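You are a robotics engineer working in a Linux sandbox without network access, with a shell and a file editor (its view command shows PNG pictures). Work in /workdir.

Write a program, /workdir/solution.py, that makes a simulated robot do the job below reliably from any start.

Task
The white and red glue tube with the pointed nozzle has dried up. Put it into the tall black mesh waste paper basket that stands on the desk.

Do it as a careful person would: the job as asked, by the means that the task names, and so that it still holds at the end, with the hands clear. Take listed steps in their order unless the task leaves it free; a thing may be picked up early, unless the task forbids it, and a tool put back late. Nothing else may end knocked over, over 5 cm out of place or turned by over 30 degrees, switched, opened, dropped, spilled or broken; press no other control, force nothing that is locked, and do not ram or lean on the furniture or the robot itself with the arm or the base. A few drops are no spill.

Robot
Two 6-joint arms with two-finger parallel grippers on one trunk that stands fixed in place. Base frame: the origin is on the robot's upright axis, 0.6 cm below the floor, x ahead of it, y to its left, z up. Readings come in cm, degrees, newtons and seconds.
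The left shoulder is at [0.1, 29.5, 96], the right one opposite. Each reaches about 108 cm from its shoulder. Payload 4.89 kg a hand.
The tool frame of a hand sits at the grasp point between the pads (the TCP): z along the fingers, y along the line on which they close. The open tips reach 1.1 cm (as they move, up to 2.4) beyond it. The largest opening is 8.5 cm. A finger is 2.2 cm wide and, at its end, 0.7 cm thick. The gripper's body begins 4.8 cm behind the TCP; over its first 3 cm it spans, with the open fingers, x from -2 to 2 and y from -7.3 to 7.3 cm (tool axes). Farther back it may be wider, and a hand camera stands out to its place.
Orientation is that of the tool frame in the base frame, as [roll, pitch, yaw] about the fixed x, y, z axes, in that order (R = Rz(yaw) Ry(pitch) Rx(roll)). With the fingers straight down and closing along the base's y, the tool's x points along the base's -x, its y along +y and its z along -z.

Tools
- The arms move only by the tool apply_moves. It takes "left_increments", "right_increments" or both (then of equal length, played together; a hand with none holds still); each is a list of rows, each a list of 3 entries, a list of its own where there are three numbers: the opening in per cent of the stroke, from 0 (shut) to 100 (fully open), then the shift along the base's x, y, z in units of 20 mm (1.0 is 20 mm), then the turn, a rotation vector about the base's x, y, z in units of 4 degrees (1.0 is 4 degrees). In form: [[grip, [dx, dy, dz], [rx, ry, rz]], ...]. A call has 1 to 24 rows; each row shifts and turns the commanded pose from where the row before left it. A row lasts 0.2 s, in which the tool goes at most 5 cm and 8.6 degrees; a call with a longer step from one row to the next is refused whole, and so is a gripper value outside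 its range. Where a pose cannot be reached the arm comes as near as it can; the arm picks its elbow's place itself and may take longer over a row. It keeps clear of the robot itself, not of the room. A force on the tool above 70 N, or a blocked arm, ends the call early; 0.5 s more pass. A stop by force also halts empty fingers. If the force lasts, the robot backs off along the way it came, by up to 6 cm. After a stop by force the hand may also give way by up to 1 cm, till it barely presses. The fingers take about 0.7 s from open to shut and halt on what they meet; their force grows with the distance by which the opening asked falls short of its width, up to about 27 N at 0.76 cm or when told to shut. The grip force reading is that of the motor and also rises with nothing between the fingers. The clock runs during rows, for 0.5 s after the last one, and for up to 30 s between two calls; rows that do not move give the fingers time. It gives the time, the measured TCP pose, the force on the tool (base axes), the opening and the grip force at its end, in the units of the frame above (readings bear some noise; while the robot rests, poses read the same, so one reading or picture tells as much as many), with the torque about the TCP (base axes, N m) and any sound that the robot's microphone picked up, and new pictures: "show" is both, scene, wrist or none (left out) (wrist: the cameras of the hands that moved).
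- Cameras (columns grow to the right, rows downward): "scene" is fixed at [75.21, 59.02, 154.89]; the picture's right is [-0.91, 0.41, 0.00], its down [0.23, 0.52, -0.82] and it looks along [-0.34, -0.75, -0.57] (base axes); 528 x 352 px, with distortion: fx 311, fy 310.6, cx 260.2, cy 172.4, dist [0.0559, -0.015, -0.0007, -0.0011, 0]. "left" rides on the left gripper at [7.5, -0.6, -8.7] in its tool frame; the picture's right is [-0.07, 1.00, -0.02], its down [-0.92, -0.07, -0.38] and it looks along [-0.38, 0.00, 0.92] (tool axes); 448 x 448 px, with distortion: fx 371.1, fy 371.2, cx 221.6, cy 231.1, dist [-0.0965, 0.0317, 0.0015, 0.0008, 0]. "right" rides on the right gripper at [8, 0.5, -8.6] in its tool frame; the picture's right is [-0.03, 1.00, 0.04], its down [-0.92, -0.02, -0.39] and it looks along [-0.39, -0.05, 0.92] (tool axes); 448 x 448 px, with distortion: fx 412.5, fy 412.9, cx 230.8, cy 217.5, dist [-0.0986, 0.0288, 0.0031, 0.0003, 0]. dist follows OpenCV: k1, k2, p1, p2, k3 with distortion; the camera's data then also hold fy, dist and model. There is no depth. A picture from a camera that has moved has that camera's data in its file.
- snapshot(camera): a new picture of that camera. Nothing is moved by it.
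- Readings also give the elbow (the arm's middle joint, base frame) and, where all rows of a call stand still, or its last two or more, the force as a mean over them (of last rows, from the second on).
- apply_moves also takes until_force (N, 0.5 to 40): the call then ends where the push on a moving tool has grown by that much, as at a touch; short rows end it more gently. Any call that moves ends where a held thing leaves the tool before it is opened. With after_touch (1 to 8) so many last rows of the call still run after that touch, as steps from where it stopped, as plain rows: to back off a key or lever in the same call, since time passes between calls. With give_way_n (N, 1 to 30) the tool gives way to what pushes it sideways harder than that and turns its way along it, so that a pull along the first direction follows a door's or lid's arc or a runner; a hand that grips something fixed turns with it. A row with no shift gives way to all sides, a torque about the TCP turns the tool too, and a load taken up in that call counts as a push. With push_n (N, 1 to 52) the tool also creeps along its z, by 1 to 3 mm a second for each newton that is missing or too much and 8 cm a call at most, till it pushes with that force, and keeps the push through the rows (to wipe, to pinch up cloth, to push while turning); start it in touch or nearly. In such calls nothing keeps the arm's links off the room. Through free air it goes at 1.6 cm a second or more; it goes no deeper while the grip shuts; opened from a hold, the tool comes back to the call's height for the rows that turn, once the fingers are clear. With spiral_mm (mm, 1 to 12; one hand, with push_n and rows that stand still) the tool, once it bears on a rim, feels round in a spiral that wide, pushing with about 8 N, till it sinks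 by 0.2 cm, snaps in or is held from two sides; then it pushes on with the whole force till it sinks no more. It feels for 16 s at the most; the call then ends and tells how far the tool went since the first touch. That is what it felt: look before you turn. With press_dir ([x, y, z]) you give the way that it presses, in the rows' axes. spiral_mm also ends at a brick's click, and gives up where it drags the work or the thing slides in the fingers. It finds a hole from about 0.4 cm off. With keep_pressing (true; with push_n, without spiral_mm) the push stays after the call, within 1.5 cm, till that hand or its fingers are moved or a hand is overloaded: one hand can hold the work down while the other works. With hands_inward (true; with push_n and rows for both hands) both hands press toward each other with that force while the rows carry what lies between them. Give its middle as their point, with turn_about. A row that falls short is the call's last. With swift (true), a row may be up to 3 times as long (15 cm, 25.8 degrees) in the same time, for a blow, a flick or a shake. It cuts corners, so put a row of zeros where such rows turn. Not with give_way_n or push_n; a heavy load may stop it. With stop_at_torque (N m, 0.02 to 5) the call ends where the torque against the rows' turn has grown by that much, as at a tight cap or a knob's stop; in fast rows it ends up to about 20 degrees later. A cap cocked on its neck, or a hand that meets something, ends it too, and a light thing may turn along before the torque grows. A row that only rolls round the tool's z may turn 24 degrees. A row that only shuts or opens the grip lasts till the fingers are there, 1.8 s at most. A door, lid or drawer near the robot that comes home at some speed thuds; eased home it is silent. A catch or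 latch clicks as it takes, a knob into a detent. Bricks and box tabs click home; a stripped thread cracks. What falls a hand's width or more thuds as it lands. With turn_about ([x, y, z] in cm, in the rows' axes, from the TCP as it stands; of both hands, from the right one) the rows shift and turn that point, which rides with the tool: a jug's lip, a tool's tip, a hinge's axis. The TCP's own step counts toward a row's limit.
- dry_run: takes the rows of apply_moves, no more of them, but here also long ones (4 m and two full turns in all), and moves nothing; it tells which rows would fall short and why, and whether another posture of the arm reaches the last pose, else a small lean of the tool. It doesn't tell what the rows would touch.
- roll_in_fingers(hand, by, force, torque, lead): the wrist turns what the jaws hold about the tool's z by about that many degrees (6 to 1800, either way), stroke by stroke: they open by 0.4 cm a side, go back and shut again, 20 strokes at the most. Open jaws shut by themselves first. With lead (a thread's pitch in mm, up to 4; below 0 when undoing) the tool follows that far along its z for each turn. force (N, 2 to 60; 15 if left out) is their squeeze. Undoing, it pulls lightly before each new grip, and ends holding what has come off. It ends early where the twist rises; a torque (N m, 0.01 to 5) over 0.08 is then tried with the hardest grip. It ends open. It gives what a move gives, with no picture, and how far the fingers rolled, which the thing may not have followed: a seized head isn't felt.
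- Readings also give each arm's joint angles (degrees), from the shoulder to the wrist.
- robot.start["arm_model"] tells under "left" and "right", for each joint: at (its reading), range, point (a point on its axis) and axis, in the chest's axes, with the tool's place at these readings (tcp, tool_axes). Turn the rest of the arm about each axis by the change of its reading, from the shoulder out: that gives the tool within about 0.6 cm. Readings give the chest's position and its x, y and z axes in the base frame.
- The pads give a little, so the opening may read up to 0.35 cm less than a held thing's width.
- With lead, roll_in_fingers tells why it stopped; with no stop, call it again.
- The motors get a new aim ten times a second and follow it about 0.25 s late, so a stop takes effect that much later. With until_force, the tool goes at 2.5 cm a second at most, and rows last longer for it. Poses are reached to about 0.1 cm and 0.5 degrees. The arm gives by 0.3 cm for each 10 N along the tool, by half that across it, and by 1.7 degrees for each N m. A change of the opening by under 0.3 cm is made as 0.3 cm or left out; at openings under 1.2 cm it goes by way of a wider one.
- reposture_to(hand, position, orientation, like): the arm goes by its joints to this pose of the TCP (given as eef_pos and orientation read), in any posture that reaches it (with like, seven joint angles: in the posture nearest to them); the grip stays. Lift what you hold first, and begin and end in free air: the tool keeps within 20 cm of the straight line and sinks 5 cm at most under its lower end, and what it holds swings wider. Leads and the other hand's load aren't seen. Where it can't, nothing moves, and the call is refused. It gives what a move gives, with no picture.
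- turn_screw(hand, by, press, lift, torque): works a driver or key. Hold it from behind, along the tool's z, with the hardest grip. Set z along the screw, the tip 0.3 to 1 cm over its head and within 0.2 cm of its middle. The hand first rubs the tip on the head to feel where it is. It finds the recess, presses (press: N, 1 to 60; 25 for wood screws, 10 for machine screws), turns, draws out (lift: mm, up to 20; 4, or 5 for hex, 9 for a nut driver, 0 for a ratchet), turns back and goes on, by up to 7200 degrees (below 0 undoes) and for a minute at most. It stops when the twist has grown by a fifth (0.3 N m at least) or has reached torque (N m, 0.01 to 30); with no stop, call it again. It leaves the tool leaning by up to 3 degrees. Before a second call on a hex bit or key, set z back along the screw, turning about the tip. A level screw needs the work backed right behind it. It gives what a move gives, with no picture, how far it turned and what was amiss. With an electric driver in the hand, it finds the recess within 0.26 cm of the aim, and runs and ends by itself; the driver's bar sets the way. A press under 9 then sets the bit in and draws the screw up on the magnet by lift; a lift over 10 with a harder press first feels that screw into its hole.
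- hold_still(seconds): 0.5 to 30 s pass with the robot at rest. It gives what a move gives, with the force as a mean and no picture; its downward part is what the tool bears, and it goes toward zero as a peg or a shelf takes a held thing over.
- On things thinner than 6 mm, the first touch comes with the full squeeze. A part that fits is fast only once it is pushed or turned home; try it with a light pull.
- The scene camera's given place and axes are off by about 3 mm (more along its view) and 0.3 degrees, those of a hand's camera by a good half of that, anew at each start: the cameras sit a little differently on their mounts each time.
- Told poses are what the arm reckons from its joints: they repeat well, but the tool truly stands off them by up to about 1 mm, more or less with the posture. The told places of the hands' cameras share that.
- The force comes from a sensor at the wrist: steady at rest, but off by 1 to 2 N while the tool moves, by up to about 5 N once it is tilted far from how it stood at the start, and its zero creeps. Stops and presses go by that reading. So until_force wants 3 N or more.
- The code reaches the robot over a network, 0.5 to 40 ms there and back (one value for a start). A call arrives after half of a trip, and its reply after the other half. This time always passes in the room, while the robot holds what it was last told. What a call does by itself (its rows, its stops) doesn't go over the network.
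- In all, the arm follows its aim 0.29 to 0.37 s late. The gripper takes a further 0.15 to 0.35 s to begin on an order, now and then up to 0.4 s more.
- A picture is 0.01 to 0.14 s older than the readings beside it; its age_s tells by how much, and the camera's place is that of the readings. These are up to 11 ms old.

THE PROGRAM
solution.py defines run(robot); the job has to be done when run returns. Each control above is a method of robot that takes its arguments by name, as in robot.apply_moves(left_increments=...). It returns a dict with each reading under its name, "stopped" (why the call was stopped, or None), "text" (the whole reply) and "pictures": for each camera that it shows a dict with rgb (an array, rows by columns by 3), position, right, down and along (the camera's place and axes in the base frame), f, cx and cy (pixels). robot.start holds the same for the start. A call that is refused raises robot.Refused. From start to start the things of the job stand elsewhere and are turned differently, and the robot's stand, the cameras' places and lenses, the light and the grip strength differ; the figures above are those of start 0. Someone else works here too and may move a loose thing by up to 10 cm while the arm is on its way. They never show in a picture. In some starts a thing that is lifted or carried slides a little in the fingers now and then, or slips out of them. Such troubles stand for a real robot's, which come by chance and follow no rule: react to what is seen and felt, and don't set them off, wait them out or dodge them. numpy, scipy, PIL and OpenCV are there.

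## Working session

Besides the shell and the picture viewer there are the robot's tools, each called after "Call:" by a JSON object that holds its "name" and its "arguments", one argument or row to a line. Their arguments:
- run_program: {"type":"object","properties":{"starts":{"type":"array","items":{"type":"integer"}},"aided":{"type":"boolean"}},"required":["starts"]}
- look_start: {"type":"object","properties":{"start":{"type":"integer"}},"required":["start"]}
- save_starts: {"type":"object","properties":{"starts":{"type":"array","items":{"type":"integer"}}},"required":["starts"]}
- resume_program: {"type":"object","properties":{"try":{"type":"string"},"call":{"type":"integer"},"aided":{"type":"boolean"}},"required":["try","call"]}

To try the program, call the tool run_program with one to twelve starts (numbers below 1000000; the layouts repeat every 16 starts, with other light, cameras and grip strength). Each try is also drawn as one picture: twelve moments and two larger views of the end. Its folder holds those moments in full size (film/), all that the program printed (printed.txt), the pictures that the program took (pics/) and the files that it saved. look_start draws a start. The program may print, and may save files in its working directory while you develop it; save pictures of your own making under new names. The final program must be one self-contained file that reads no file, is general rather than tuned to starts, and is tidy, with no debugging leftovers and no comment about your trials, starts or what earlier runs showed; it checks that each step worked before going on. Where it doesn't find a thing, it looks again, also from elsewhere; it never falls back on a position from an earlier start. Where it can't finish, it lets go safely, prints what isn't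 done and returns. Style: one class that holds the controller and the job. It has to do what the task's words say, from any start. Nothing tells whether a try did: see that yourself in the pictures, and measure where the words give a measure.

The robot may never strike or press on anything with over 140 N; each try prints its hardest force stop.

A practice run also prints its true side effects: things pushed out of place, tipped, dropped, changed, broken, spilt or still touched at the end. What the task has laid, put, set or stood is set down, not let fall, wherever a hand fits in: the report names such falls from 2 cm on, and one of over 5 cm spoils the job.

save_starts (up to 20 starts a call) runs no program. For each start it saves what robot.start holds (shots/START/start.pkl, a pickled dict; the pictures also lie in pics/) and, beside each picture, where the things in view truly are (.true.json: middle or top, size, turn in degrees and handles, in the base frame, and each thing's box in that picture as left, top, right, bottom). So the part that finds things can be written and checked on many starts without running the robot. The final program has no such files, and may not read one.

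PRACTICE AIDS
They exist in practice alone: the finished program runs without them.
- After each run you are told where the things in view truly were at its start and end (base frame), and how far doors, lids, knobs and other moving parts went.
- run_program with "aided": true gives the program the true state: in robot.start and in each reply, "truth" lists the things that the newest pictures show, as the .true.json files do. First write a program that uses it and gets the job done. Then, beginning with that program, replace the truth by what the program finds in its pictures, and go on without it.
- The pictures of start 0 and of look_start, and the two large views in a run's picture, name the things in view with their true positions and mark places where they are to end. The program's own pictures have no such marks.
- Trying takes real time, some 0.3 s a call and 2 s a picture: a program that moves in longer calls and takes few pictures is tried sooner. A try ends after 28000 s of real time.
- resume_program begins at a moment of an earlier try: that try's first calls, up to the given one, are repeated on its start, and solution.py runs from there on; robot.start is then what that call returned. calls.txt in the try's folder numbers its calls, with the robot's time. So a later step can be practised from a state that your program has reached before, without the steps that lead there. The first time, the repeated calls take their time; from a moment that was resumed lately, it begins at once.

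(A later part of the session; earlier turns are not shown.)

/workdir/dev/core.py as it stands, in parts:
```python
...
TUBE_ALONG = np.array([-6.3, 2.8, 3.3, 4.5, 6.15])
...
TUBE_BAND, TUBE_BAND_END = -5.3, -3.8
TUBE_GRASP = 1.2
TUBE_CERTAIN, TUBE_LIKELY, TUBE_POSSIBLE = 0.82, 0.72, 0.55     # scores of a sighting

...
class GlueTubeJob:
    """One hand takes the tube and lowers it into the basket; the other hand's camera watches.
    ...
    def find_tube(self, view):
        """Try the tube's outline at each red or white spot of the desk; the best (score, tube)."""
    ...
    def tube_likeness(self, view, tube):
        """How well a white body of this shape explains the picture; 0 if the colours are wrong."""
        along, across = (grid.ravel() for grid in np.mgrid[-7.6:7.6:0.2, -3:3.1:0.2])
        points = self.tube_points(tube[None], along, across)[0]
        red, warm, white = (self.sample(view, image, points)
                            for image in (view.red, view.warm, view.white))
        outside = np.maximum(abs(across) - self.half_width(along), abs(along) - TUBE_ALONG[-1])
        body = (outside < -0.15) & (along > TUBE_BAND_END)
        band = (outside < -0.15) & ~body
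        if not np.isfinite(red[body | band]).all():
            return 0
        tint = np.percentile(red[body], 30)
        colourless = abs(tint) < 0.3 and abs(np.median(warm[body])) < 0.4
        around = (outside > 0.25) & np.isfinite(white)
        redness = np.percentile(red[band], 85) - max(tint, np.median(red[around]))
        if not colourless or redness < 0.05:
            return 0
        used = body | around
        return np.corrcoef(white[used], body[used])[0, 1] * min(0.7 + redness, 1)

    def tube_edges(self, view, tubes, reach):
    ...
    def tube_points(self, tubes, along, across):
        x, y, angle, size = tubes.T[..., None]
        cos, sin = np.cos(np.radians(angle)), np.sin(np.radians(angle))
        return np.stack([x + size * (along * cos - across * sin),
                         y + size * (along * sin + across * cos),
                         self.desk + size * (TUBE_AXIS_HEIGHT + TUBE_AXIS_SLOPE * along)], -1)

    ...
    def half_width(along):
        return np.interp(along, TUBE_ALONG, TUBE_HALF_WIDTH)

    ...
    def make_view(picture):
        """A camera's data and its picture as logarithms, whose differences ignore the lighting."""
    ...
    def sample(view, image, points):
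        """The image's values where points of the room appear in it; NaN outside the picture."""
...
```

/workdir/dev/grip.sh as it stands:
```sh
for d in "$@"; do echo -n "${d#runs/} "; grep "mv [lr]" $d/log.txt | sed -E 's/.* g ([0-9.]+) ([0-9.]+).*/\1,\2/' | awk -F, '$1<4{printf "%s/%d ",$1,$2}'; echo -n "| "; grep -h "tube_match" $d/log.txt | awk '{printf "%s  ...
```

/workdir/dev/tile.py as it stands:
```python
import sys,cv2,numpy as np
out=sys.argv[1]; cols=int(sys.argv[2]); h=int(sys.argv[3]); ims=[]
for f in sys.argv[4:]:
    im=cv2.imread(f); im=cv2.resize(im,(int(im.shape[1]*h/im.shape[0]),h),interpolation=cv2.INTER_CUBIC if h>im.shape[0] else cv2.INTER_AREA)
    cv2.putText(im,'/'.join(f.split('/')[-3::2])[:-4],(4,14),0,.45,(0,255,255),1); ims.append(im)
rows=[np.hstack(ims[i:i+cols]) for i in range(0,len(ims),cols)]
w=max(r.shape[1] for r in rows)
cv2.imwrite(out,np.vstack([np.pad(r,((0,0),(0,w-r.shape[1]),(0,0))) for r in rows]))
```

Call:
{"name": "run_program", "arguments": {
  "starts": [208,209,210,211,212,213,214,215,216,217,218,219]
}}

```text
start 208: the program ran to its end; ended at 51 s after 27 calls; force stops 0; side effects: none; picture: runs/019_start208/film.png
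truly, at the start (base frame, cm): glue tube middle [52.8, 14.1, 77.3], turned -143.0 degrees; waste paper basket middle [49.9, -14.2, 92.0], turned -31.0 degrees
truly, at the end (base frame, cm): glue tube middle [46.3, -16.7, 77.8], turned -96.0 degrees; waste paper basket middle [49.8, -14.2, 92.0], turned -31.0 degrees
truly, parts that move: red test button slides from 0 (shut) to 2 (open) mm: -0 at the start, -0 to -0 on the way, -0 at the end; pad minus key slides from 0 (shut) to 2 (open) mm: -0 at the start, -0 to -0 on the way, -0 at the end; pad star key slides from 0 (shut) to 2 (open) mm: -0 at the start, -0 to -0 on the way, -0 at the end; pad plus key slides from 0 (shut) to 2 (open) mm: -0 at the start, -0 to -0 on the way, -0 at the end; pad 9 key slides from 0 (shut) to 2 (open) mm: -0 at the start, -0 to -0 on the way, -0 at the end; pad slash key slides from 0 (shut) to 2 (open) mm: -0 at the start, -0 to -0 on the way, -0 at the end; Pause key slides from 0 (shut) to 2 (open) mm: -0 at the start, -0 to -0 on the way, -0 at the end; Scr key slides from 0 (shut) to 2 (open) mm: -0 at the start, -0 to -0 on the way, -0 at the end
tube [ 52.29  13.87 307.8    1.01]
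release ([ 46.59 -11.52  89.38] R[-175.   14.  -21.]) gap 6.7
tube [ 46.52 -16.6  174.4    1.01]
Done: the glue tube lies in the waste paper basket.

start 209: the program ran to its end; ended at 48 s after 27 calls; force stops 0; side effects: none; picture: runs/019_start209/film.png
truly, at the start (base frame, cm): glue tube middle [50.4, 18.2, 76.3], turned 122.0 degrees; waste paper basket middle [51.3, -9.5, 89.8], turned 178.0 degrees
truly, at the end (base frame, cm): glue tube middle [48.0, -10.6, 76.7], turned -123.0 degrees; waste paper basket middle [51.3, -9.5, 89.8], turned 178.0 degrees; pink braided ring middle [71.2, 7.9, 75.9]
truly, parts that move: red test button slides from 0 (shut) to 2 (open) mm: -0 at the start, -0 to -0 on the way, -0 at the end; pad minus key slides from 0 (shut) to 2 (open) mm: -0 at the start, -0 to -0 on the way, -0 at the end; pad star key slides from 0 (shut) to 2 (open) mm: -0 at the start, -0 to -0 on the way, -0 at the end; pad plus key slides from 0 (shut) to 2 (open) mm: -0 at the start, -0 to -0 on the way, -0 at the end; pad 9 key slides from 0 (shut) to 2 (open) mm: -0 at the start, -0 to -0 on the way, -0 at the end; Pause key slides from 0 (shut) to 2 (open) mm: -0 at the start, -0 to -0 on the way, -0 at the end; pad slash key slides from 0 (shut) to 2 (open) mm: -0 at the start, -0 to -0 on the way, -0 at the end; Scr key slides from 0 (shut) to 2 (open) mm: -0 at the start, -0 to -0 on the way, -0 at the end
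tube [ 50.23  17.82 212.     0.94]
EVENT 20.2 [49.34, 17.47, 78.08] stopped in row 3 (left hand): the held thing left the tool; the commanded pose is now the measured one []
release ([49.63 -7.99 85.46] R[180. -20. 143.]) gap 4.3
tube [ 47.91 -10.77 147.     0.93]
Done: the glue tube lies in the waste paper basket.

start 210: the program ran to its end; ended at 46 s after 27 calls; force stops 0; side effects: none; picture: runs/019_start210/film.png
truly, at the start (base frame, cm): glue tube middle [45.2, 16.5, 75.9], turned 9.0 degrees; waste paper basket middle [47.0, -10.1, 89.4], turned 109.0 degrees
truly, at the end (base frame, cm): glue tube middle [49.4, -6.5, 76.3], turned 45.0 degrees; waste paper basket middle [47.0, -10.1, 89.4], turned 109.0 degrees; pink braided ring middle [65.8, 13.1, 75.4]
truly, parts that move: red test button slides from 0 (shut) to 2 (open) mm: -0 at the start, -0 to -0 on the way, -0 at the end; pad minus key slides from 0 (shut) to 2 (open) mm: -0 at the start, -0 to -0 on the way, -0 at the end; pad star key slides from 0 (shut) to 2 (open) mm: -0 at the start, -0 to -0 on the way, -0 at the end; pad plus key slides from 0 (shut) to 2 (open) mm: -0 at the start, -0 to -0 on the way, -0 at the end; pad 9 key slides from 0 (shut) to 2 (open) mm: -0 at the start, -0 to -0 on the way, -0 at the end; pad slash key slides from 0 (shut) to 2 (open) mm: -0 at the start, -0 to -0 on the way, -0 at the end; pad 6 key slides from 0 (shut) to 2 (open) mm: -0 at the start, -0 to -0 on the way, -0 at the end; pad 8 key slides from 0 (shut) to 2 (open) mm: -0 at the start, -0 to -0 on the way, -0 at the end
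tube [44.95 16.47 99.3   0.93]
release ([45.37 -8.92 85.41] R[180. -20. 140.]) gap 4.3
tube [ 49.01  -6.49 135.2    0.93]
Done: the glue tube lies in the waste paper basket.

start 211: the program ran to its end; ended at 48 s after 27 calls; force stops 0; side effects: none; picture: runs/019_start211/film.png
truly, at the start (base frame, cm): glue tube middle [58.2, 16.3, 77.2], turned 145.0 degrees; waste paper basket middle [51.8, -19.7, 91.5], turned -27.0 degrees
truly, at the end (base frame, cm): glue tube middle [51.0, -21.6, 77.6], turned 55.0 degrees; waste paper basket middle [51.8, -19.7, 91.5], turned -27.0 degrees; pink braided ring middle [73.3, 4.8, 76.7]
truly, parts that move: red test button slides from 0 (shut) to 2 (open) mm: -0 at the start, -0 to -0 on the way, -0 at the end; pad minus key slides from 0 (shut) to 2 (open) mm: -0 at the start, -0 to -0 on the way, -0 at the end; pad star key slides from 0 (shut) to 2 (open) mm: -0 at the start, -0 to -0 on the way, -0 at the end; pad plus key slides from 0 (shut) to 2 (open) mm: -0 at the start, -0 to -0 on the way, -0 at the end; pad 9 key slides from 0 (shut) to 2 (open) mm: -0 at the start, -0 to -0 on the way, -0 at the end; pad slash key slides from 0 (shut) to 2 (open) mm: -0 at the start, -0 to -0 on the way, -0 at the end; pad 6 key slides from 0 (shut) to 2 (open) mm: -0 at the start, -0 to -0 on the way, -0 at the end; pad 8 key slides from 0 (shut) to 2 (open) mm: -0 at the start, -0 to -0 on the way, -0 at the end
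tube [ 57.65  15.68 235.1    0.97]
release ([ 51.23 -18.88  88.49] R[180. -20. 137.]) gap 6.0
tube [ 50.46 -21.57 144.3    0.96]
Done: the glue tube lies in the waste paper basket.

start 212: the program ran to its end; ended at 49 s after 27 calls; force stops 0; side effects: none; picture: runs/019_start212/film.png
truly, at the start (base frame, cm): glue tube middle [51.8, 24.2, 76.1], turned 34.0 degrees; waste paper basket middle [56.5, -10.6, 90.7], turned 177.0 degrees
truly, at the end (base frame, cm): glue tube middle [56.8, -10.8, 76.5], turned 54.0 degrees; waste paper basket middle [56.5, -10.6, 90.7], turned 177.0 degrees; pink braided ring middle [71.5, 10.9, 75.6]; red test button middle [77.4, 30.9, 77.2], slid to -0.0 (shut 0.0, open 0.2)
truly, parts that move: red test button slides from 0 (shut) to 2 (open) mm: -0 at the start, -0 to -0 on the way, -0 at the end; boom lamp switch turns from -12 (shut) to 12 (open) degrees: -12 at the start, -12 to -12 on the way, -12 at the end; Pause key slides from 0 (shut) to 2 (open) mm: -0 at the start, -0 to -0 on the way, -0 at the end; Scr key slides from 0 (shut) to 2 (open) mm: -0 at the start, -0 to -0 on the way, -0 at the end; pad minus key slides from 0 (shut) to 2 (open) mm: -0 at the start, -0 to -0 on the way, -0 at the end; pad star key slides from 0 (shut) to 2 (open) mm: -0 at the start, -0 to -0 on the way, -0 at the end; pad slash key slides from 0 (shut) to 2 (open) mm: -0 at the start, -0 to -0 on the way, -0 at the end; Num key slides from 0 (shut) to 2 (open) mm: -0 at the start, -0 to -0 on the way, -0 at the end
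tube [ 51.46  24.4  123.8    1.  ]
EVENT 20.3 [50.95, 25.48, 77.76] stopped in row 3 (left hand): the held thing left the tool; the commanded pose is now the measured one []
release ([ 55.72 -10.15  87.65] R[180. -20. 144.]) gap 6.8
tube [ 56.72 -10.59 143.7    1.  ]
Done: the glue tube lies in the waste paper basket.

start 213: the program ran to its end; ended at 47 s after 28 calls; force stops 0; side effects: none; picture: runs/019_start213/film.png
truly, at the start (base frame, cm): glue tube middle [39.6, 13.4, 77.6], turned 19.0 degrees; waste paper basket middle [52.1, -16.4, 90.9], turned -77.0 degrees
truly, at the end (base frame, cm): glue tube middle [52.6, -16.6, 78.0], turned 51.0 degrees; waste paper basket middle [52.1, -16.4, 90.9], turned -77.0 degrees; pink braided ring middle [67.5, 2.9, 77.2]; battery tester middle [78.0, 19.9, 78.1], turned 87.0 degrees
truly, parts that move: red test button slides from 0 (shut) to 2 (open) mm: -0 at the start, -0 to -0 on the way, -0 at the end; Pause key slides from 0 (shut) to 2 (open) mm: -0 at the start, -0 to -0 on the way, -0 at the end; pad minus key slides from 0 (shut) to 2 (open) mm: -0 at the start, -0 to -0 on the way, -0 at the end; pad star key slides from 0 (shut) to 2 (open) mm: -0 at the start, -0 to -0 on the way, -0 at the end; pad slash key slides from 0 (shut) to 2 (open) mm: -0 at the start, -0 to -0 on the way, -0 at the end; Scr key slides from 0 (shut) to 2 (open) mm: -0 at the start, -0 to -0 on the way, -0 at the end; Num key slides from 0 (shut) to 2 (open) mm: -0 at the start, -0 to -0 on the way, -0 at the end; Prt key slides from 0 (shut) to 2 (open) mm: -0 at the start, -0 to -0 on the way, -0 at the end
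tube [ 39.31  13.38 108.8    0.95]
release ([ 51.45 -15.59  86.18] R[180. -20. 139.]) gap 3.9
tube [ 52.41 -16.51 140.6    0.96]
Done: the glue tube lies in the waste paper basket.

start 214: the program ran to its end; ended at 49 s after 28 calls; force stops 0; side effects: none; picture: runs/019_start214/film.png
truly, at the start (base frame, cm): glue tube middle [54.0, 27.2, 75.7], turned 178.0 degrees; waste paper basket middle [51.9, -5.9, 89.0], turned -88.0 degrees
truly, at the end (base frame, cm): glue tube middle [51.2, -5.4, 76.1], turned 50.0 degrees; waste paper basket middle [51.9, -5.9, 89.0], turned -88.0 degrees; pink braided ring middle [68.3, 10.1, 75.3]; red test button middle [74.4, 30.1, 76.9], slid to -0.0 (shut 0.0, open 0.2); boom lamp plug middle [70.2, 46.2, 80.5], turned 91.0 degrees; battery tester middle [78.8, 27.1, 76.3], turned 87.0 degrees
truly, parts that move: red test button slides from 0 (shut) to 2 (open) mm: -0 at the start, -0 to -0 on the way, -0 at the end; boom lamp switch turns from -12 (shut) to 12 (open) degrees: -12 at the start, -12 to -12 on the way, -12 at the end; board holder jaw slides from 0 (shut) to 26 (open) mm: -0 at the start, -0 to -0 on the way, -0 at the end; pad minus key slides from 0 (shut) to 2 (open) mm: -0 at the start, -0 to -0 on the way, -0 at the end; pad plus key slides from 0 (shut) to 2 (open) mm: -0 at the start, -0 to -0 on the way, -0 at the end; pad star key slides from 0 (shut) to 2 (open) mm: -0 at the start, -0 to -0 on the way, -0 at the end; Pause key slides from 0 (shut) to 2 (open) mm: -0 at the start, -0 to -0 on the way, -0 at the end; pad slash key slides from 0 (shut) to 2 (open) mm: -0 at the start, -0 to -0 on the way, -0 at the end
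tube [ 53.72  26.9  268.4    0.94]
release ([50.15 -4.84 84.7 ] R[180. -20. 145.]) gap 4.1
tube [ 50.88  -5.37 140.3    0.94]
Done: the glue tube lies in the waste paper basket.

start 215: the program ran to its end; ended at 52 s after 29 calls; force stops 0; side effects: none; picture: runs/019_start215/film.png
truly, at the start (base frame, cm): glue tube middle [41.5, 22.8, 77.2], turned -128.0 degrees; waste paper basket middle [49.1, -5.5, 90.2], turned 164.0 degrees
truly, at the end (base frame, cm): glue tube middle [46.2, -4.3, 77.6], turned 74.0 degrees; waste paper basket middle [49.1, -5.5, 90.2], turned 164.0 degrees; pink braided ring middle [65.8, 15.9, 76.8]; red test button middle [70.0, 36.4, 78.4], slid to -0.0 (shut 0.0, open 0.2)
truly, parts that move: red test button slides from 0 (shut) to 2 (open) mm: -0 at the start, -0 to -0 on the way, -0 at the end; pad minus key slides from 0 (shut) to 2 (open) mm: -0 at the start, -0 to -0 on the way, -0 at the end; pad star key slides from 0 (shut) to 2 (open) mm: -0 at the start, -0 to -0 on the way, -0 at the end; pad plus key slides from 0 (shut) to 2 (open) mm: -0 at the start, -0 to -0 on the way, -0 at the end; pad 9 key slides from 0 (shut) to 2 (open) mm: -0 at the start, -0 to -0 on the way, -0 at the end; pad slash key slides from 0 (shut) to 2 (open) mm: -0 at the start, -0 to -0 on the way, -0 at the end; Pause key slides from 0 (shut) to 2 (open) mm: -0 at the start, -0 to -0 on the way, -0 at the end; Scr key slides from 0 (shut) to 2 (open) mm: -0 at the start, -0 to -0 on the way, -0 at the end
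tube [ 41.55  22.41 322.4    1.01]
release ([45.82 -3.36 85.66] R[-175.   14.  -15.]) gap 3.8
tube [ 46.26  -4.08 163.6    0.99]
Done: the glue tube lies in the waste paper basket.

start 216: the program ran to its end; ended at 51 s after 27 calls; force stops 0; side effects: none; picture: runs/019_start216/film.png
truly, at the start (base frame, cm): glue tube middle [52.9, 16.0, 77.4], turned -123.0 degrees; waste paper basket middle [54.4, -11.0, 91.8], turned 8.0 degrees
truly, at the end (base frame, cm): glue tube middle [51.5, -8.6, 77.8], turned 35.0 degrees; waste paper basket middle [54.4, -11.0, 91.8], turned 8.0 degrees; pink braided ring middle [63.8, 14.8, 77.0]; red test button middle [68.1, 35.3, 78.6], slid to -0.0 (shut 0.0, open 0.2); white charging lead middle [76.6, 9.7, 77.4]; battery tester middle [72.8, 32.7, 77.9], turned 92.0 degrees
truly, parts that move: red test button slides from 0 (shut) to 2 (open) mm: -0 at the start, -0 to -0 on the way, -0 at the end; pad minus key slides from 0 (shut) to 2 (open) mm: -0 at the start, -0 to -0 on the way, -0 at the end; pad star key slides from 0 (shut) to 2 (open) mm: -0 at the start, -0 to -0 on the way, -0 at the end; pad plus key slides from 0 (shut) to 2 (open) mm: -0 at the start, -0 to -0 on the way, -0 at the end; pad 9 key slides from 0 (shut) to 2 (open) mm: -0 at the start, -0 to -0 on the way, -0 at the end; pad slash key slides from 0 (shut) to 2 (open) mm: -0 at the start, -0 to -0 on the way, -0 at the end; pad 6 key slides from 0 (shut) to 2 (open) mm: -0 at the start, -0 to -0 on the way, -0 at the end; pad 8 key slides from 0 (shut) to 2 (open) mm: -0 at the start, -0 to -0 on the way, -0 at the end
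tube [ 53.18  15.71 327.5    0.97]
release ([51.34 -8.37 88.16] R[175.  14. -57.]) gap 6.0
tube [ 51.53  -8.06 125.5    0.96]
Done: the glue tube lies in the waste paper basket.

start 217: the program ran to its end; ended at 59 s after 29 calls; force stops 0; side effects: none; picture: runs/019_start217/film.png
truly, at the start (base frame, cm): glue tube middle [61.3, 7.9, 77.1], turned 0.0 degrees; waste paper basket middle [54.1, -23.1, 91.1], turned 68.0 degrees
truly, at the end (base frame, cm): glue tube middle [51.2, -22.2, 77.5], turned -156.0 degrees; waste paper basket middle [54.1, -23.1, 91.1], turned 68.0 degrees; pink braided ring middle [72.1, 6.2, 76.6]
truly, parts that move: red test button slides from 0 (shut) to 2 (open) mm: -0 at the start, -0 to -0 on the way, -0 at the end; pad minus key slides from 0 (shut) to 2 (open) mm: -0 at the start, -0 to -0 on the way, -0 at the end; pad star key slides from 0 (shut) to 2 (open) mm: -0 at the start, -0 to -0 on the way, -0 at the end; pad plus key slides from 0 (shut) to 2 (open) mm: -0 at the start, -0 to -0 on the way, -0 at the end; pad 9 key slides from 0 (shut) to 2 (open) mm: -0 at the start, -0 to -0 on the way, -0 at the end; pad slash key slides from 0 (shut) to 2 (open) mm: -0 at the start, -0 to -0 on the way, -0 at the end; pad 6 key slides from 0 (shut) to 2 (open) mm: -0 at the start, -0 to -0 on the way, -0 at the end; pad 8 key slides from 0 (shut) to 2 (open) mm: -0 at the start, -0 to -0 on the way, -0 at the end
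tube [60.83  7.93 89.9   1.02]
release ([ 50.97 -20.02  87.69] R[171.  23. -66.]) gap 4.7
tube [ 51.37 -22.07 114.     1.01]
Done: the glue tube lies in the waste paper basket.

start 218: the program ran to its end; ended at 48 s after 29 calls; force stops 0; side effects: none; picture: runs/019_start218/film.png
truly, at the start (base frame, cm): glue tube middle [42.6, 11.7, 76.6], turned 2.0 degrees; waste paper basket middle [54.2, -14.7, 90.1], turned -99.0 degrees
truly, at the end (base frame, cm): glue tube middle [52.4, -13.4, 77.0], turned 63.0 degrees; waste paper basket middle [54.2, -14.7, 90.1], turned -99.0 degrees; pink braided ring middle [72.4, 12.1, 76.1]
truly, parts that move: red test button slides from 0 (shut) to 2 (open) mm: -0 at the start, -0 to -0 on the way, -0 at the end; pad minus key slides from 0 (shut) to 2 (open) mm: -0 at the start, -0 to -0 on the way, -0 at the end; Pause key slides from 0 (shut) to 2 (open) mm: -0 at the start, -0 to -0 on the way, -0 at the end; Scr key slides from 0 (shut) to 2 (open) mm: -0 at the start, -0 to -0 on the way, -0 at the end; Prt key slides from 0 (shut) to 2 (open) mm: -0 at the start, -0 to -0 on the way, -0 at the end; F12 key slides from 0 (shut) to 2 (open) mm: -0 at the start, -0 to -0 on the way, -0 at the end; pad slash key slides from 0 (shut) to 2 (open) mm: -0 at the start, -0 to -0 on the way, -0 at the end; Num key slides from 0 (shut) to 2 (open) mm: -0 at the start, -0 to -0 on the way, -0 at the end
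tube [42.46 12.12 92.    1.07]
EVENT 20.4 [42.48, 13.06, 78.19] stopped in row 3 (left hand): the held thing left the tool; the commanded pose is now the measured one []
release ([ 51.81 -12.76  85.94] R[180. -25. 141.]) gap 3.9
tube [ 52.3  -13.48 153.2    1.06]
Done: the glue tube lies in the waste paper basket.

start 219: the program ran to its end; ended at 51 s after 27 calls; force stops 0; side effects: none; picture: runs/019_start219/film.png
truly, at the start (base frame, cm): glue tube middle [50.4, 6.7, 77.7], turned -96.0 degrees; waste paper basket middle [52.4, -16.0, 91.8], turned -91.0 degrees
truly, at the end (base frame, cm): glue tube middle [50.2, -15.8, 78.1], turned 25.0 degrees; waste paper basket middle [52.4, -16.0, 91.8], turned -91.0 degrees; pink braided ring middle [70.5, 1.3, 77.2]
truly, parts that move: red test button slides from 0 (shut) to 2 (open) mm: -0 at the start, -0 to -0 on the way, -0 at the end; pad minus key slides from 0 (shut) to 2 (open) mm: -0 at the start, -0 to -0 on the way, -0 at the end; pad star key slides from 0 (shut) to 2 (open) mm: -0 at the start, -0 to -0 on the way, -0 at the end; pad plus key slides from 0 (shut) to 2 (open) mm: -0 at the start, -0 to -0 on the way, -0 at the end; pad 9 key slides from 0 (shut) to 2 (open) mm: -0 at the start, -0 to -0 on the way, -0 at the end; pad slash key slides from 0 (shut) to 2 (open) mm: -0 at the start, -0 to -0 on the way, -0 at the end; pad 6 key slides from 0 (shut) to 2 (open) mm: -0 at the start, -0 to -0 on the way, -0 at the end; pad 8 key slides from 0 (shut) to 2 (open) mm: -0 at the start, -0 to -0 on the way, -0 at the end
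tube [ 50.16   6.61 353.4    1.04]
release ([ 50.11 -14.2   89.68] R[178.   5. -61.]) gap 7.8
tube [ 50.39 -15.61 115.3    1.03]
Done: the glue tube lies in the waste paper basket.
```

```bash
cd /workdir && sh dev/grip.sh runs/019_*; for s in 209 212 218; do echo == $s; grep -n "mv l" runs/019_start$s/log.txt | sed -n 4,16p | cut -c1-260; done
```

```text
019_start208 2.32/24 2.32/24 2.32/24 2.32/24 2.32/24 2.32/24 | 1.00 1.00 | 0.97 0.72 | thud 0
019_start209 2.13/13 1.89/28 1.89/27 1.89/28 1.85/27 1.85/27 1.85/27 | 1.00 1.00 | 0.97 0.85 | thud 0
019_start210 2.09/11 2.0/24 2.0/24 1.96/23 1.96/23 1.96/23 1.96/23 | 1.00 1.00 | 0.98 0.90 | thud 0
019_start211 2.28/0 1.97/25 1.97/24 1.97/24 1.97/25 1.97/24 1.97/25 | 1.00 1.00 | 0.95 0.92 | thud 0
019_start212 2.19/16 2.01/27 2.01/27 2.01/27 2.01/26 2.01/27 2.01/27 | 1.00 1.00 | 0.97 0.92 | thud 0
019_start213 2.15/6 2.08/15 2.05/26 2.05/26 2.05/26 2.05/26 2.05/26 2.05/26 | 1.00 0.99 | 0.97 0.90 | thud 0
019_start214 2.17/8 2.09/14 2.05/23 2.05/23 2.05/23 2.05/22 2.05/22 2.05/22 | 1.00 1.00 | 0.97 0.94 | thud 0
019_start215 2.24/17 2.11/35 2.11/34 2.11/35 2.11/35 2.11/34 2.11/36 | 0.84 1.00 | 0.26 0.96 0.58 | thud 0
019_start216 2.15/17 2.11/29 2.11/29 2.07/29 2.07/29 2.07/28 2.07/28 | 1.00 1.00 | 0.91 0.69 | thud 0
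019_start217 2.24/14 2.08/39 2.03/39 2.03/39 2.03/38 2.03/37 2.03/38 | 1.00 0.97 | 0.98 0.73 | thud 0
019_start218 2.35/4 2.16/24 2.16/24 2.16/24 2.16/24 2.16/24 2.16/23 | 1.00 0.96 | 0.75 0.76 0.80 0.89 | thud 0
019_start219 2.41/17 2.31/28 2.31/28 2.31/27 2.31/28 2.31/28 2.31/27 | 1.00 1.00 | 0.97 0.80 | thud 0
== 209
29:    mv l 13.6 [49.34, 17.49, 81.07] [-179.9, 0.0, -148.0] F [-0.2, -0.4, 0.5] g 4.72 0.0  
30:    mv l 16.5 [49.34, 17.45, 77.8] [179.8, 0.3, -148.0] F [-0.5, 0.7, 2.2] g 4.72 0.0 TOUCH 
31:    mv l 17.8 [49.34, 17.47, 78.06] [-179.9, -0.1, -148.0] F [-0.2, -0.3, -0.1] g 4.72 0.1  
32:    mv l 20.2 [49.34, 17.47, 78.08] [-179.9, -0.1, -148.0] F [0.0, -0.1, 0.3] g 2.13 13.3 stopped in row 3 (left hand): the held thing left the tool; the commanded pose is now the measured one {'stopped in row 3 (left hand)': 'the held thing left the tool; 
33:    mv l 21.7 [49.34, 17.48, 78.09] [-179.9, -0.1, -148.0] F [-0.2, -0.5, 0.1] g 1.89 28.4  
35:    mv l 23.8 [49.3, 17.48, 82.68] [-179.9, -0.1, -148.0] F [0.1, -0.1, -0.2] g 1.89 27.9  
40:    mv l 27.6 [49.34, 17.47, 111.92] [-179.9, -0.1, -148.0] F [-0.1, -0.2, 0.0] g 1.89 28.4  
41:    mv l 31.1 [52.19, -10.01, 111.98] [-179.9, 0.1, 142.9] F [-0.2, -0.2, 0.1] g 1.85 27.4  
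46:    mv l 34.2 [50.18, -8.38, 90.71] [179.8, -15.8, 142.6] F [-0.7, 0.0, 1.1] g 1.85 27.1  
47:    mv l 38.1 [49.58, -7.97, 85.53] [-179.9, -20.1, 143.0] F [-1.0, 0.3, 0.2] g 1.85 27.2  
48:    mv l 40.1 [49.58, -7.97, 85.53] [-179.9, -20.1, 143.0] F [-0.9, 0.2, 0.5] g 4.72 0.0  
49:    mv l 43.6 [52.28, -9.96, 111.89] [-180.0, 0.1, 142.9] F [-0.6, -0.1, -0.2] g 4.72 0.0  
51:    mv l 44.9 [52.28, -9.96, 111.88] [-180.0, 0.1, 142.9] F [-0.5, -0.4, -0.3] g 4.72 0.2  
== 212
29:    mv l 13.5 [51.03, 25.44, 80.59] [-179.9, 0.0, 123.8] F [0.1, 0.0, 0.9] g 4.71 0.1  
30:    mv l 16.2 [51.03, 25.45, 77.5] [-180.0, 0.0, 123.8] F [-0.2, -0.6, 1.7] g 4.71 0.1 TOUCH 
31:    mv l 17.6 [50.95, 25.49, 77.74] [-179.9, 0.0, 123.8] F [0.3, -0.2, 0.2] g 4.71 0.1  
32:    mv l 20.3 [50.95, 25.48, 77.76] [-180.0, 0.0, 123.8] F [0.3, -0.1, 0.0] g 2.19 16.1 stopped in row 3 (left hand): the held thing left the tool; the commanded pose is now the measured one {'stopped in row 3 (left hand)': 'the held thing left the tool; th
33:    mv l 22.0 [50.95, 25.47, 77.78] [-180.0, 0.0, 123.8] F [0.0, -0.3, 0.4] g 2.01 27.3  
35:    mv l 24.1 [50.96, 25.45, 82.14] [-179.9, 0.0, 123.8] F [0.1, -0.1, -1.0] g 2.01 27.5  
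40:    mv l 28.1 [50.9, 25.44, 114.19] [-179.9, -0.1, 123.8] F [-0.1, 0.1, -0.8] g 2.01 27.2  
41:    mv l 32.5 [57.39, -11.38, 114.2] [-180.0, 0.0, 144.4] F [0.5, 0.0, -0.3] g 2.01 26.9  
46:    mv l 35.6 [55.95, -10.4, 92.95] [-179.9, -15.9, 144.4] F [-0.2, 0.3, 0.2] g 2.01 27.6  
47:    mv l 39.5 [55.74, -10.09, 87.65] [179.8, -20.1, 144.2] F [-0.1, 0.6, 0.3] g 2.01 27.4  
48:    mv l 41.4 [55.74, -10.09, 87.65] [179.8, -20.1, 144.2] F [-0.2, 0.6, 1.2] g 4.68 0.0  
49:    mv l 44.9 [57.42, -11.41, 114.2] [-180.0, 0.1, 144.2] F [0.0, 0.1, 0.0] g 4.68 0.0  
51:    mv l 46.3 [57.42, -11.41, 114.18] [-180.0, 0.1, 144.2] F [-0.3, 0.2, -0.3] g 4.68 0.1  
== 218
33:    mv l 13.8 [42.5, 13.03, 81.07] [179.9, -0.4, 91.6] F [-0.1, 0.5, 0.5] g 4.72 0.1  
34:    mv l 16.6 [42.58, 13.04, 77.93] [-179.9, 0.0, 91.6] F [-0.3, 0.4, 1.2] g 4.72 0.1 TOUCH 
35:    mv l 17.8 [42.58, 13.03, 78.26] [179.7, 0.3, 92.2] F [-0.3, 0.3, 0.5] g 4.72 0.0  
36:    mv l 20.4 [42.48, 13.06, 78.19] [179.8, 0.3, 92.2] F [-0.1, 0.2, 1.4] g 2.35 4.1 stopped in row 3 (left hand): the held thing left the tool; the commanded pose is now the measured one {'stopped in row 3 (left hand)': 'the held thing left the tool; the c
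37:    mv l 22.8 [42.48, 13.06, 78.21] [179.8, 0.3, 92.2] F [0.1, 0.3, 0.8] g 2.16 24.2  
39:    mv l 24.8 [42.66, 13.09, 82.58] [-179.9, 0.1, 91.7] F [-0.2, 0.9, -0.2] g 2.16 24.5  
44:    mv l 28.4 [42.56, 13.1, 112.56] [-179.9, 0.1, 91.7] F [-0.4, 0.9, -0.4] g 2.16 24.8  
45:    mv l 32.0 [54.94, -15.45, 112.37] [-180.0, -0.1, 140.5] F [-0.1, 1.0, -0.2] g 2.16 24.5  
50:    mv l 35.0 [52.41, -13.22, 91.27] [179.9, -19.8, 141.0] F [-0.2, -0.8, 0.0] g 2.16 24.8  
51:    mv l 38.8 [51.85, -12.86, 85.97] [179.7, -25.1, 140.5] F [-0.3, 0.0, 0.2] g 2.16 23.9  
52:    mv l 40.4 [51.85, -12.86, 85.98] [179.7, -25.1, 140.5] F [-0.3, 0.1, 0.4] g 4.72 0.1  
53:    mv l 43.8 [55.0, -15.52, 112.3] [-179.6, -0.5, 140.5] F [-0.7, 0.9, -0.1] g 4.72 0.0  
55:    mv l 45.0 [55.0, -15.52, 112.31] [-179.6, -0.5, 140.5] F [-0.6, 0.7, -0.1] g 4.72 0.1  
```

```bash
cd /workdir && ls runs/019_start215/pics runs/019_start218/pics | grep png; python dev/tile.py /tmp/a.png 4 400 $(ls runs/019_start215/pics/*left.png | tail -4) $(ls runs/019_start218/pics/*.png | sed -n 5,7p) $(ls runs/019_start218/pics/*left.png | tail -1)
```

```text
000_left.png
000_right.png
000_scene.png
002_right.png
003_left.png
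004_scene.png
007_right.png
008_left.png
011_right.png
012_left.png
021_right.png
025_right.png
033_left.png
000_left.png
000_right.png
000_scene.png
002_right.png
003_left.png
004_scene.png
005_right.png
009_right.png
010_left.png
012_right.png
013_left.png
022_right.png
026_right.png
034_left.png
```

View /tmp/a.png

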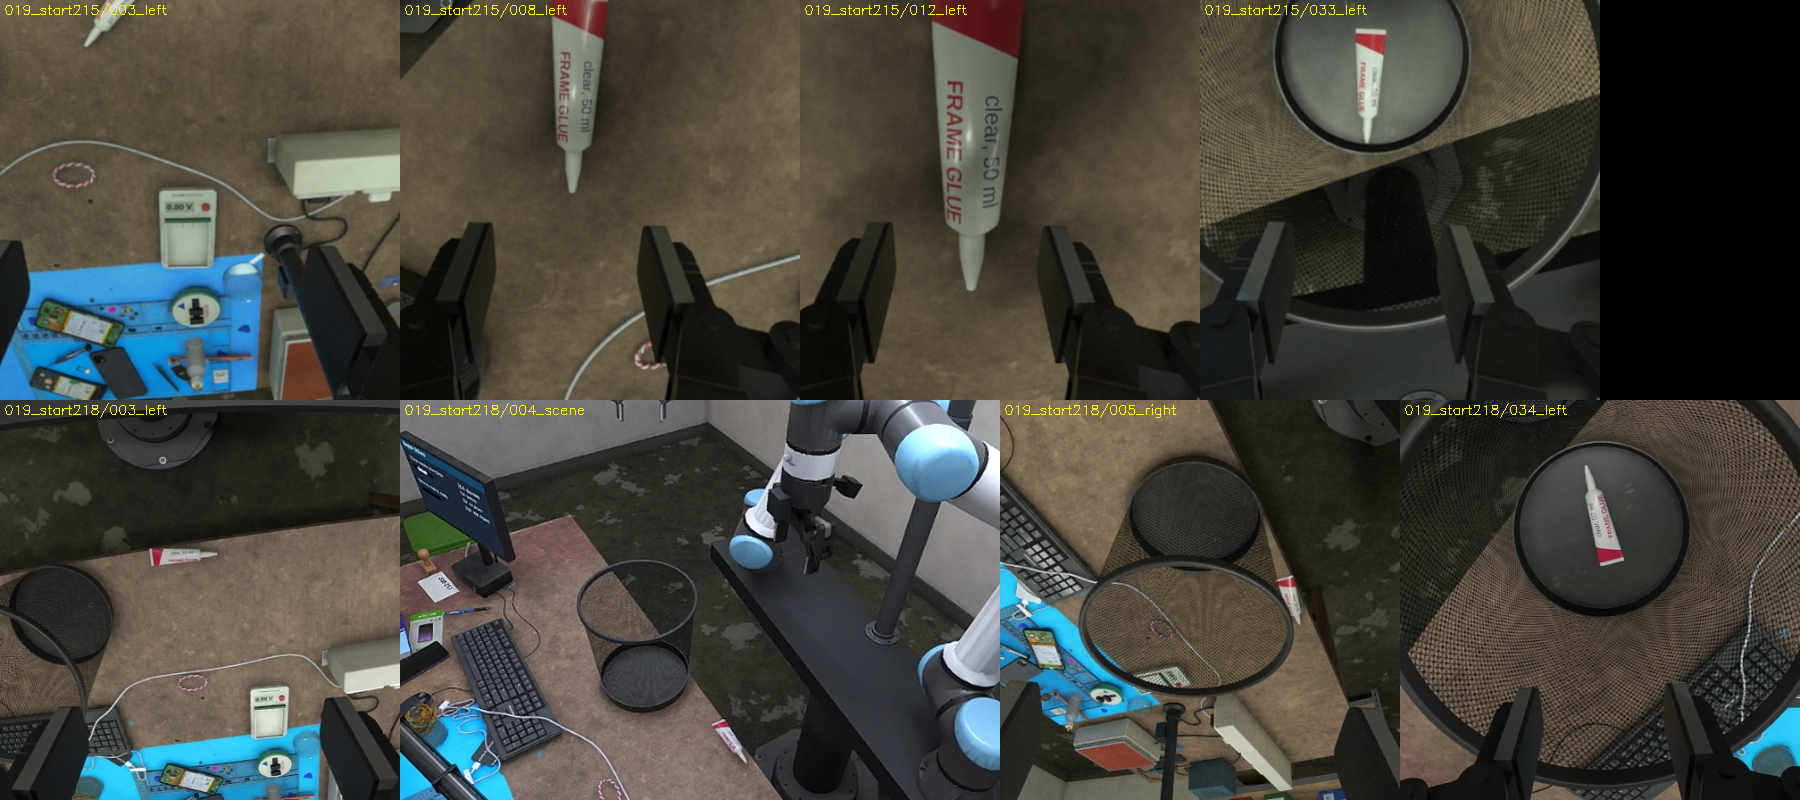

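```bash
cd /workdir && ls dev; ls runs/019_start215; cat runs/019_start215/pics/003_left.json; ls runs/019_start215/pics; nproc; ls runs | cut -c1-3 | uniq -c
```

```text
a.png
bprof.py
cam.py
core.py
core_v1.py
core_v2.py
data
debug.py
easetest.py
grip.sh
griptest.py
m0.png
m1.png
m2.png
m3.png
mont.py
placetest.py
prof.py
side.py
sliptest.py
t.txt
t1.py
tb2.py
tile.py
tp.py
tp2.py
tp3.py
tp4.py
tv.py
vis.py
calls.txt
film
film.png
log.txt
pics
printed.txt
solution.py
{"position": [39.69, 30.06, 130.9], "right": [-0.0513, 0.9973, 0.0519], "down": [0.8876, 0.0218, 0.4601], "along": [0.4578, 0.0696, -0.8864], "f": 438.0, "cx": 216.9, "cy": 213.8, "fy": 438.2, "dist": [-0.147, 0.044, 0.0004, -0.0023, 0], "model": "radial", "age_s": 0.027}000_left.json
000_left.png
000_right.json
000_right.png
000_scene.json
000_scene.png
002_right.json
002_right.png
003_left.json
003_left.png
004_scene.json
004_scene.png
007_right.json
007_right.png
008_left.json
008_left.png
011_right.json
011_right.png
012_left.json
012_left.png
021_right.json
021_right.png
025_right.json
025_right.png
033_left.json
033_left.png
2
      1 002
      6 005
      2 008
      7 009
      8 010
      4 011
      1 012
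      2 013
      3 014
      2 015
      6 016
      6 017
      4 018
     12 019
```

```bash
cd /workdir && cat > dev/cands.py <<'E'
import sys,pickle,json,glob,re,os,numpy as np,cv2
from core import *
from multiprocessing import Pool
d0=pickle.load(open('shots/0/start.pkl','rb'))
def load(p):
    j=json.load(open(p[:-4]+'.json')); j['rgb']=cv2.imread(p)[...,::-1]; return GlueTubeJob.make_view(j)
def truth(s):
    T={t['name']:t for c in ('scene','left','right') for t in json.load(open(f'shots/{s}/pics/000_{c}.true.json'))['things']}
    return T['glue tube']['centre'][:2],T['waste paper basket']['foot_top_z'][0]
def items():
    out=[]
    for s in range(76):
        g,desk=truth(s)
        out+=[(f'shots/{s}/pics/000_{c}.png',desk,[g]) for c in ('scene','left','right')]
    for r in sorted(glob.glob('runs/*')):
        n=int(r[5:8])
        if not (n in (9,10,11) or n>=19) or not os.path.exists(r+'/log.txt'): continue
        s=int(r.split('start')[1]); g,_=truth(s%16); L=open(r+'/log.txt').read()
        desk=float(re.search(r'measure_basket.*\] ([\d.]+)\)',L).group(1))
        last=[float(x) for x in re.findall(r'locate_tube -> \[(.*?)\]',L)[-1].split()][:2]
        P=sorted(glob.glob(r+'/pics/*.png'))
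        out+=[(p,desk,[g,last]) for p in P if '000_' not in p]
    return out
def work(it):
    p,desk,G=it; j=GlueTubeJob(SimpleNamespace(start=d0)); j.desk=desk; v=load(p); C=[]
    real=j.tube_match
    def tm(view,t):
        m=real(view,t); C.append((t,m,min(np.linalg.norm(t[:2]-g) for g in G))); return m
    j.tube_match=tm; j.find_tube(v)
    return p,desk,C
if __name__=='__main__':
    old={r[0]:r for r in pickle.load(open('dev/data/cands.pkl','rb'))} if os.path.exists('dev/data/cands.pkl') else {}
    I=[i for i in items() if i[0] not in old]
    with Pool(2) as P: R=P.map(work,I)
    pickle.dump(list(old.values())+R,open('dev/data/cands.pkl','wb')); print(len(R),len(old))
E
cat > dev/like.py <<'E'
from cands import *
R=pickle.load(open('dev/data/cands.pkl','rb'))
j=GlueTubeJob(SimpleNamespace(start=d0))
def variants(view,tube):
    self=j
    along, across = (grid.ravel() for grid in np.mgrid[-7.6:7.6:0.2, -3:3.1:0.2])
    points = self.tube_points(tube[None], along, across)[0]
    red, warm, white = (self.sample(view, image, points) for image in (view.red, view.warm, view.white))
    outside = np.maximum(abs(across) - self.half_width(along), abs(along) - TUBE_ALONG[-1])
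    body = (outside < -0.15) & (along > TUBE_BAND_END)
    band = (outside < -0.15) & ~body
    if not np.isfinite(red[body | band]).all(): return np.zeros(4)
    tint = np.percentile(red[body], 30)
    colourless = abs(tint) < 0.3 and abs(np.median(warm[body])) < 0.4
    around = (outside > 0.25) & np.isfinite(white)
    redness = np.percentile(red[band], 85) - max(tint, np.median(red[around]))
    if not colourless or redness < 0.05: return np.zeros(4)
    used = body | around
    W=[white,np.maximum(white,np.median(white[around])),np.maximum(white,np.percentile(white[around],70)),np.clip(white,np.median(white[around]),max(np.median(white[body]),np.median(white[around])+.05))]
    return np.nan_to_num([np.corrcoef(w[used], body[used])[0, 1] * min(0.7 + redness, 1) for w in W])
T=[];F=[]
for p,desk,C in R:
    j.desk=desk; v=load(p)
    S=[(m*variants(v,t),d) for t,m,d in C if m>0]
    t=[s for s,d in S if d<1.5]; f=[s for s,d in S if d>5]
    if t and np.max(t)>0: T.append((p,np.max(t,0)))
    if f: F.append((p,np.max(f,0)))
np.set_printoptions(precision=2,suppress=True)
print(len(T),len(F))
print('true pct',np.percentile([s for _,s in T],[0,1,2,5,10,50],axis=0),sep='\n')
print('false pct',np.percentile([s for _,s in F],[50,90,98,99,100],axis=0),sep='\n')
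for p,s in sorted(T,key=lambda a:a[1][0])[:25]: print('T',p,s)
for p,s in sorted(F,key=lambda a:-a[1].max())[:10]: print('F',p,s)
E
time python dev/cands.py && time python dev/like.py 2>/dev/null
```

```text
535 0
378 506
true pct
[[0.43 0.48 0.49 0.48]
 [0.51 0.56 0.58 0.54]
 [0.57 0.66 0.67 0.65]
 [0.66 0.74 0.74 0.75]
 [0.75 0.8  0.81 0.8 ]
 [0.93 0.96 0.97 0.96]]
false pct
[[0.27 0.29 0.28 0.29]
 [0.45 0.49 0.5  0.5 ]
 [0.55 0.62 0.63 0.63]
 [0.58 0.62 0.64 0.65]
 [0.62 0.66 0.67 0.69]]
T runs/011_start128/pics/017_left.png [0.43 0.48 0.49 0.48]
T runs/010_start111/pics/011_right.png [0.45 0.51 0.52 0.49]
T runs/019_start219/pics/011_right.png [0.46 0.55 0.57 0.54]
T runs/019_start219/pics/002_right.png [0.49 0.61 0.61 0.62]
T runs/010_start111/pics/007_right.png [0.51 0.54 0.58 0.51]
T runs/010_start111/pics/002_right.png [0.51 0.65 0.66 0.65]
T runs/019_start219/pics/007_right.png [0.52 0.56 0.58 0.55]
T shots/37/pics/000_scene.png [0.57 0.88 0.89 0.89]
T runs/009_start104/pics/017_left.png [0.57 0.66 0.67 0.67]
T runs/019_start215/pics/033_left.png [0.58 0.87 0.87 0.88]
T runs/011_start127/pics/032_left.png [0.59 0.83 0.84 0.83]
T runs/010_start112/pics/011_right.png [0.61 0.73 0.74 0.74]
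T runs/011_start127/pics/007_right.png [0.62 0.65 0.68 0.62]
T runs/010_start113/pics/017_left.png [0.62 0.73 0.74 0.75]
T runs/011_start127/pics/002_right.png [0.63 0.68 0.68 0.67]
T runs/010_start109/pics/011_right.png [0.64 0.66 0.66 0.66]
T runs/010_start112/pics/017_left.png [0.64 0.74 0.75 0.74]
T shots/21/pics/000_scene.png [0.65 0.89 0.9  0.9 ]
T runs/010_start116/pics/017_left.png [0.65 0.72 0.72 0.75]
T shots/70/pics/000_scene.png [0.66 0.67 0.67 0.72]
T runs/009_start107/pics/016_left.png [0.66 0.72 0.72 0.75]
T runs/019_start212/pics/011_right.png [0.66 0.68 0.69 0.68]
T runs/011_start119/pics/011_right.png [0.67 0.69 0.69 0.68]
T runs/019_start216/pics/033_left.png [0.69 0.97 0.97 0.97]
T runs/011_start128/pics/011_right.png [0.71 0.79 0.81 0.79]
F runs/009_start106/pics/002_right.png [0.5  0.54 0.53 0.69]
F runs/009_start106/pics/007_right.png [0.56 0.62 0.64 0.68]
F runs/019_start218/pics/012_right.png [0.52 0.52 0.49 0.68]
F runs/009_start106/pics/011_right.png [0.56 0.62 0.65 0.67]
F runs/019_start208/pics/023_right.png [0.55 0.66 0.67 0.65]
F shots/32/pics/000_right.png [0.6  0.65 0.65 0.66]
F runs/019_start208/pics/002_right.png [0.53 0.64 0.65 0.63]
F runs/019_start208/pics/019_right.png [0.53 0.64 0.64 0.63]
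F runs/011_start128/pics/025_right.png [0.61 0.64 0.64 0.64]
F runs/019_start215/pics/021_right.png [0.55 0.62 0.64 0.6 ]
real	1m4.230s
user	2m4.456s
sys	0m0.667s

real	0m15.636s
user	0m15.362s
sys	0m0.440s
```

```bash
cd /workdir && cat >> dev/like.py <<'E'
import collections
best=collections.defaultdict(lambda:np.zeros(4))
for p,s in T:
    if p.startswith('shots'): k=int(p.split('/')[1]); best[k]=np.maximum(best[k],s)
print(len(best)); 
for k,s in sorted(best.items(),key=lambda a:a[1][1])[:8]: print('best of three',k,k%16,s)
B={s:[t for t in json.load(open(f'shots/{s}/pics/000_scene.true.json'))['things'] if t['name']=='waste paper basket'][0]['centre'][:2] for s in range(16)}
ins=[];fl=[]
for p,desk,C in R:
    s=int(re.search(r'(?:shots/|start)(\d+)',p).group(1))%16
    j.desk=desk; v=None
    for t,m,d in C:
        if m>0.3 and d>5:
            v=v or load(p); sc=m*variants(v,t)[1]
            if np.linalg.norm(t[:2]-B[s])<9.5: ins.append((sc,p,t))
            if sc>0.58: fl.append((sc,p,t))
for a in sorted(ins,key=lambda a:-a[0])[:5]: print('inside',a)
for a in sorted(fl,key=lambda a:-a[0])[:16]: print('false',a)
E
python dev/like.py 2>/dev/null | tail -31
```

```text
F runs/019_start215/pics/021_right.png [0.55 0.62 0.64 0.6 ]
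76
best of three 23 7 [0.71 0.73 0.73 0.73]
best of three 37 5 [0.57 0.88 0.89 0.89]
best of three 70 6 [0.93 0.95 0.95 0.96]
best of three 72 8 [0.95 0.96 0.96 0.96]
best of three 24 8 [0.95 0.96 0.96 0.96]
best of three 75 11 [0.94 0.96 0.96 0.97]
best of three 22 6 [0.95 0.96 0.97 0.97]
best of three 8 8 [0.96 0.97 0.97 0.97]
inside (np.float64(0.0), 'shots/1/pics/000_left.png', array([ 57.63, -14.33,  47.8 ,   0.94]))
inside (np.float64(0.0), 'shots/7/pics/000_scene.png', array([ 49.48, -13.4 ,  -1.8 ,   1.14]))
inside (np.float64(0.0), 'shots/8/pics/000_left.png', array([ 61.33, -15.91,  52.7 ,   1.01]))
inside (np.float64(0.0), 'shots/9/pics/000_scene.png', array([ 44.7 , -24.05, 103.4 ,   1.04]))
inside (np.float64(0.0), 'shots/22/pics/000_scene.png', array([ 43.59,  -6.35, 265.1 ,   1.08]))
false (np.float64(0.6610023940147297), 'runs/019_start208/pics/023_right.png', array([ 89.62,  18.92, 261.6 ,   0.94]))
false (np.float64(0.6489496145107903), 'shots/32/pics/000_right.png', array([ 88.74,   2.54, 282.  ,   0.8 ]))
false (np.float64(0.6438951195255257), 'runs/019_start208/pics/002_right.png', array([ 89.62,  18.98, 261.6 ,   0.95]))
false (np.float64(0.6399683635389577), 'runs/011_start128/pics/025_right.png', array([ 89.48,  19.46, 262.4 ,   0.92]))
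false (np.float64(0.6382562164337572), 'runs/019_start208/pics/019_right.png', array([ 89.58,  18.88, 261.2 ,   0.96]))
false (np.float64(0.6250143953711993), 'shots/63/pics/000_left.png', array([ 92.85, -22.88, 161.  ,   0.85]))
false (np.float64(0.6235582731144489), 'runs/019_start208/pics/007_right.png', array([ 89.58,  18.82, 260.8 ,   0.96]))
false (np.float64(0.623300876308617), 'runs/019_start215/pics/021_right.png', array([ 42.68,  28.42, 323.  ,   1.08]))
false (np.float64(0.6230402948038593), 'shots/69/pics/000_scene.png', array([ 89.14, -36.48, 118.  ,   0.96]))
false (np.float64(0.6215683609258347), 'runs/009_start105/pics/024_right.png', array([ 91.95,  12.74, 225.7 ,   0.88]))
false (np.float64(0.6185447039826534), 'runs/009_start106/pics/011_right.png', array([ 42.92,  -0.76, 270.8 ,   1.14]))
false (np.float64(0.618247309125307), 'shots/4/pics/000_scene.png', array([ 97.59,  27.91, 316.  ,   1.06]))
false (np.float64(0.6177906223600164), 'shots/35/pics/000_left.png', array([ 94.37, -34.55, 137.2 ,   0.97]))
false (np.float64(0.617219071049492), 'shots/69/pics/000_scene.png', array([ 89.14, -36.47, 118.4 ,   0.95]))
false (np.float64(0.6167010727030268), 'runs/011_start128/pics/002_right.png', array([ 89.48,  19.64, 262.8 ,   0.93]))
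false (np.float64(0.616259763837137), 'shots/44/pics/000_left.png', array([ 92.02, -16.78, 158.9 ,   0.82]))
```

```bash
cd /workdir && python - <<'E'
s=open('dev/core.py').read()
def rep(a,b):
    global s
    assert s.count(a)==1,a
    s=s.replace(a,b)
rep("""        return np.corrcoef(white[used], body[used])[0, 1] * min(0.7 + redness, 1)
""","""        lighter = np.maximum(white[used], np.median(white[around]))
        return np.corrcoef(lighter, body[used])[0, 1] * min(0.7 + redness, 1)
""")
rep("0.82, 0.72, 0.55","0.85, 0.74, 0.55")
open('dev/core.py','w').write(s)
E
cat dev/core.py dev/debug.py > solution.py
```

```text
(no output)
```

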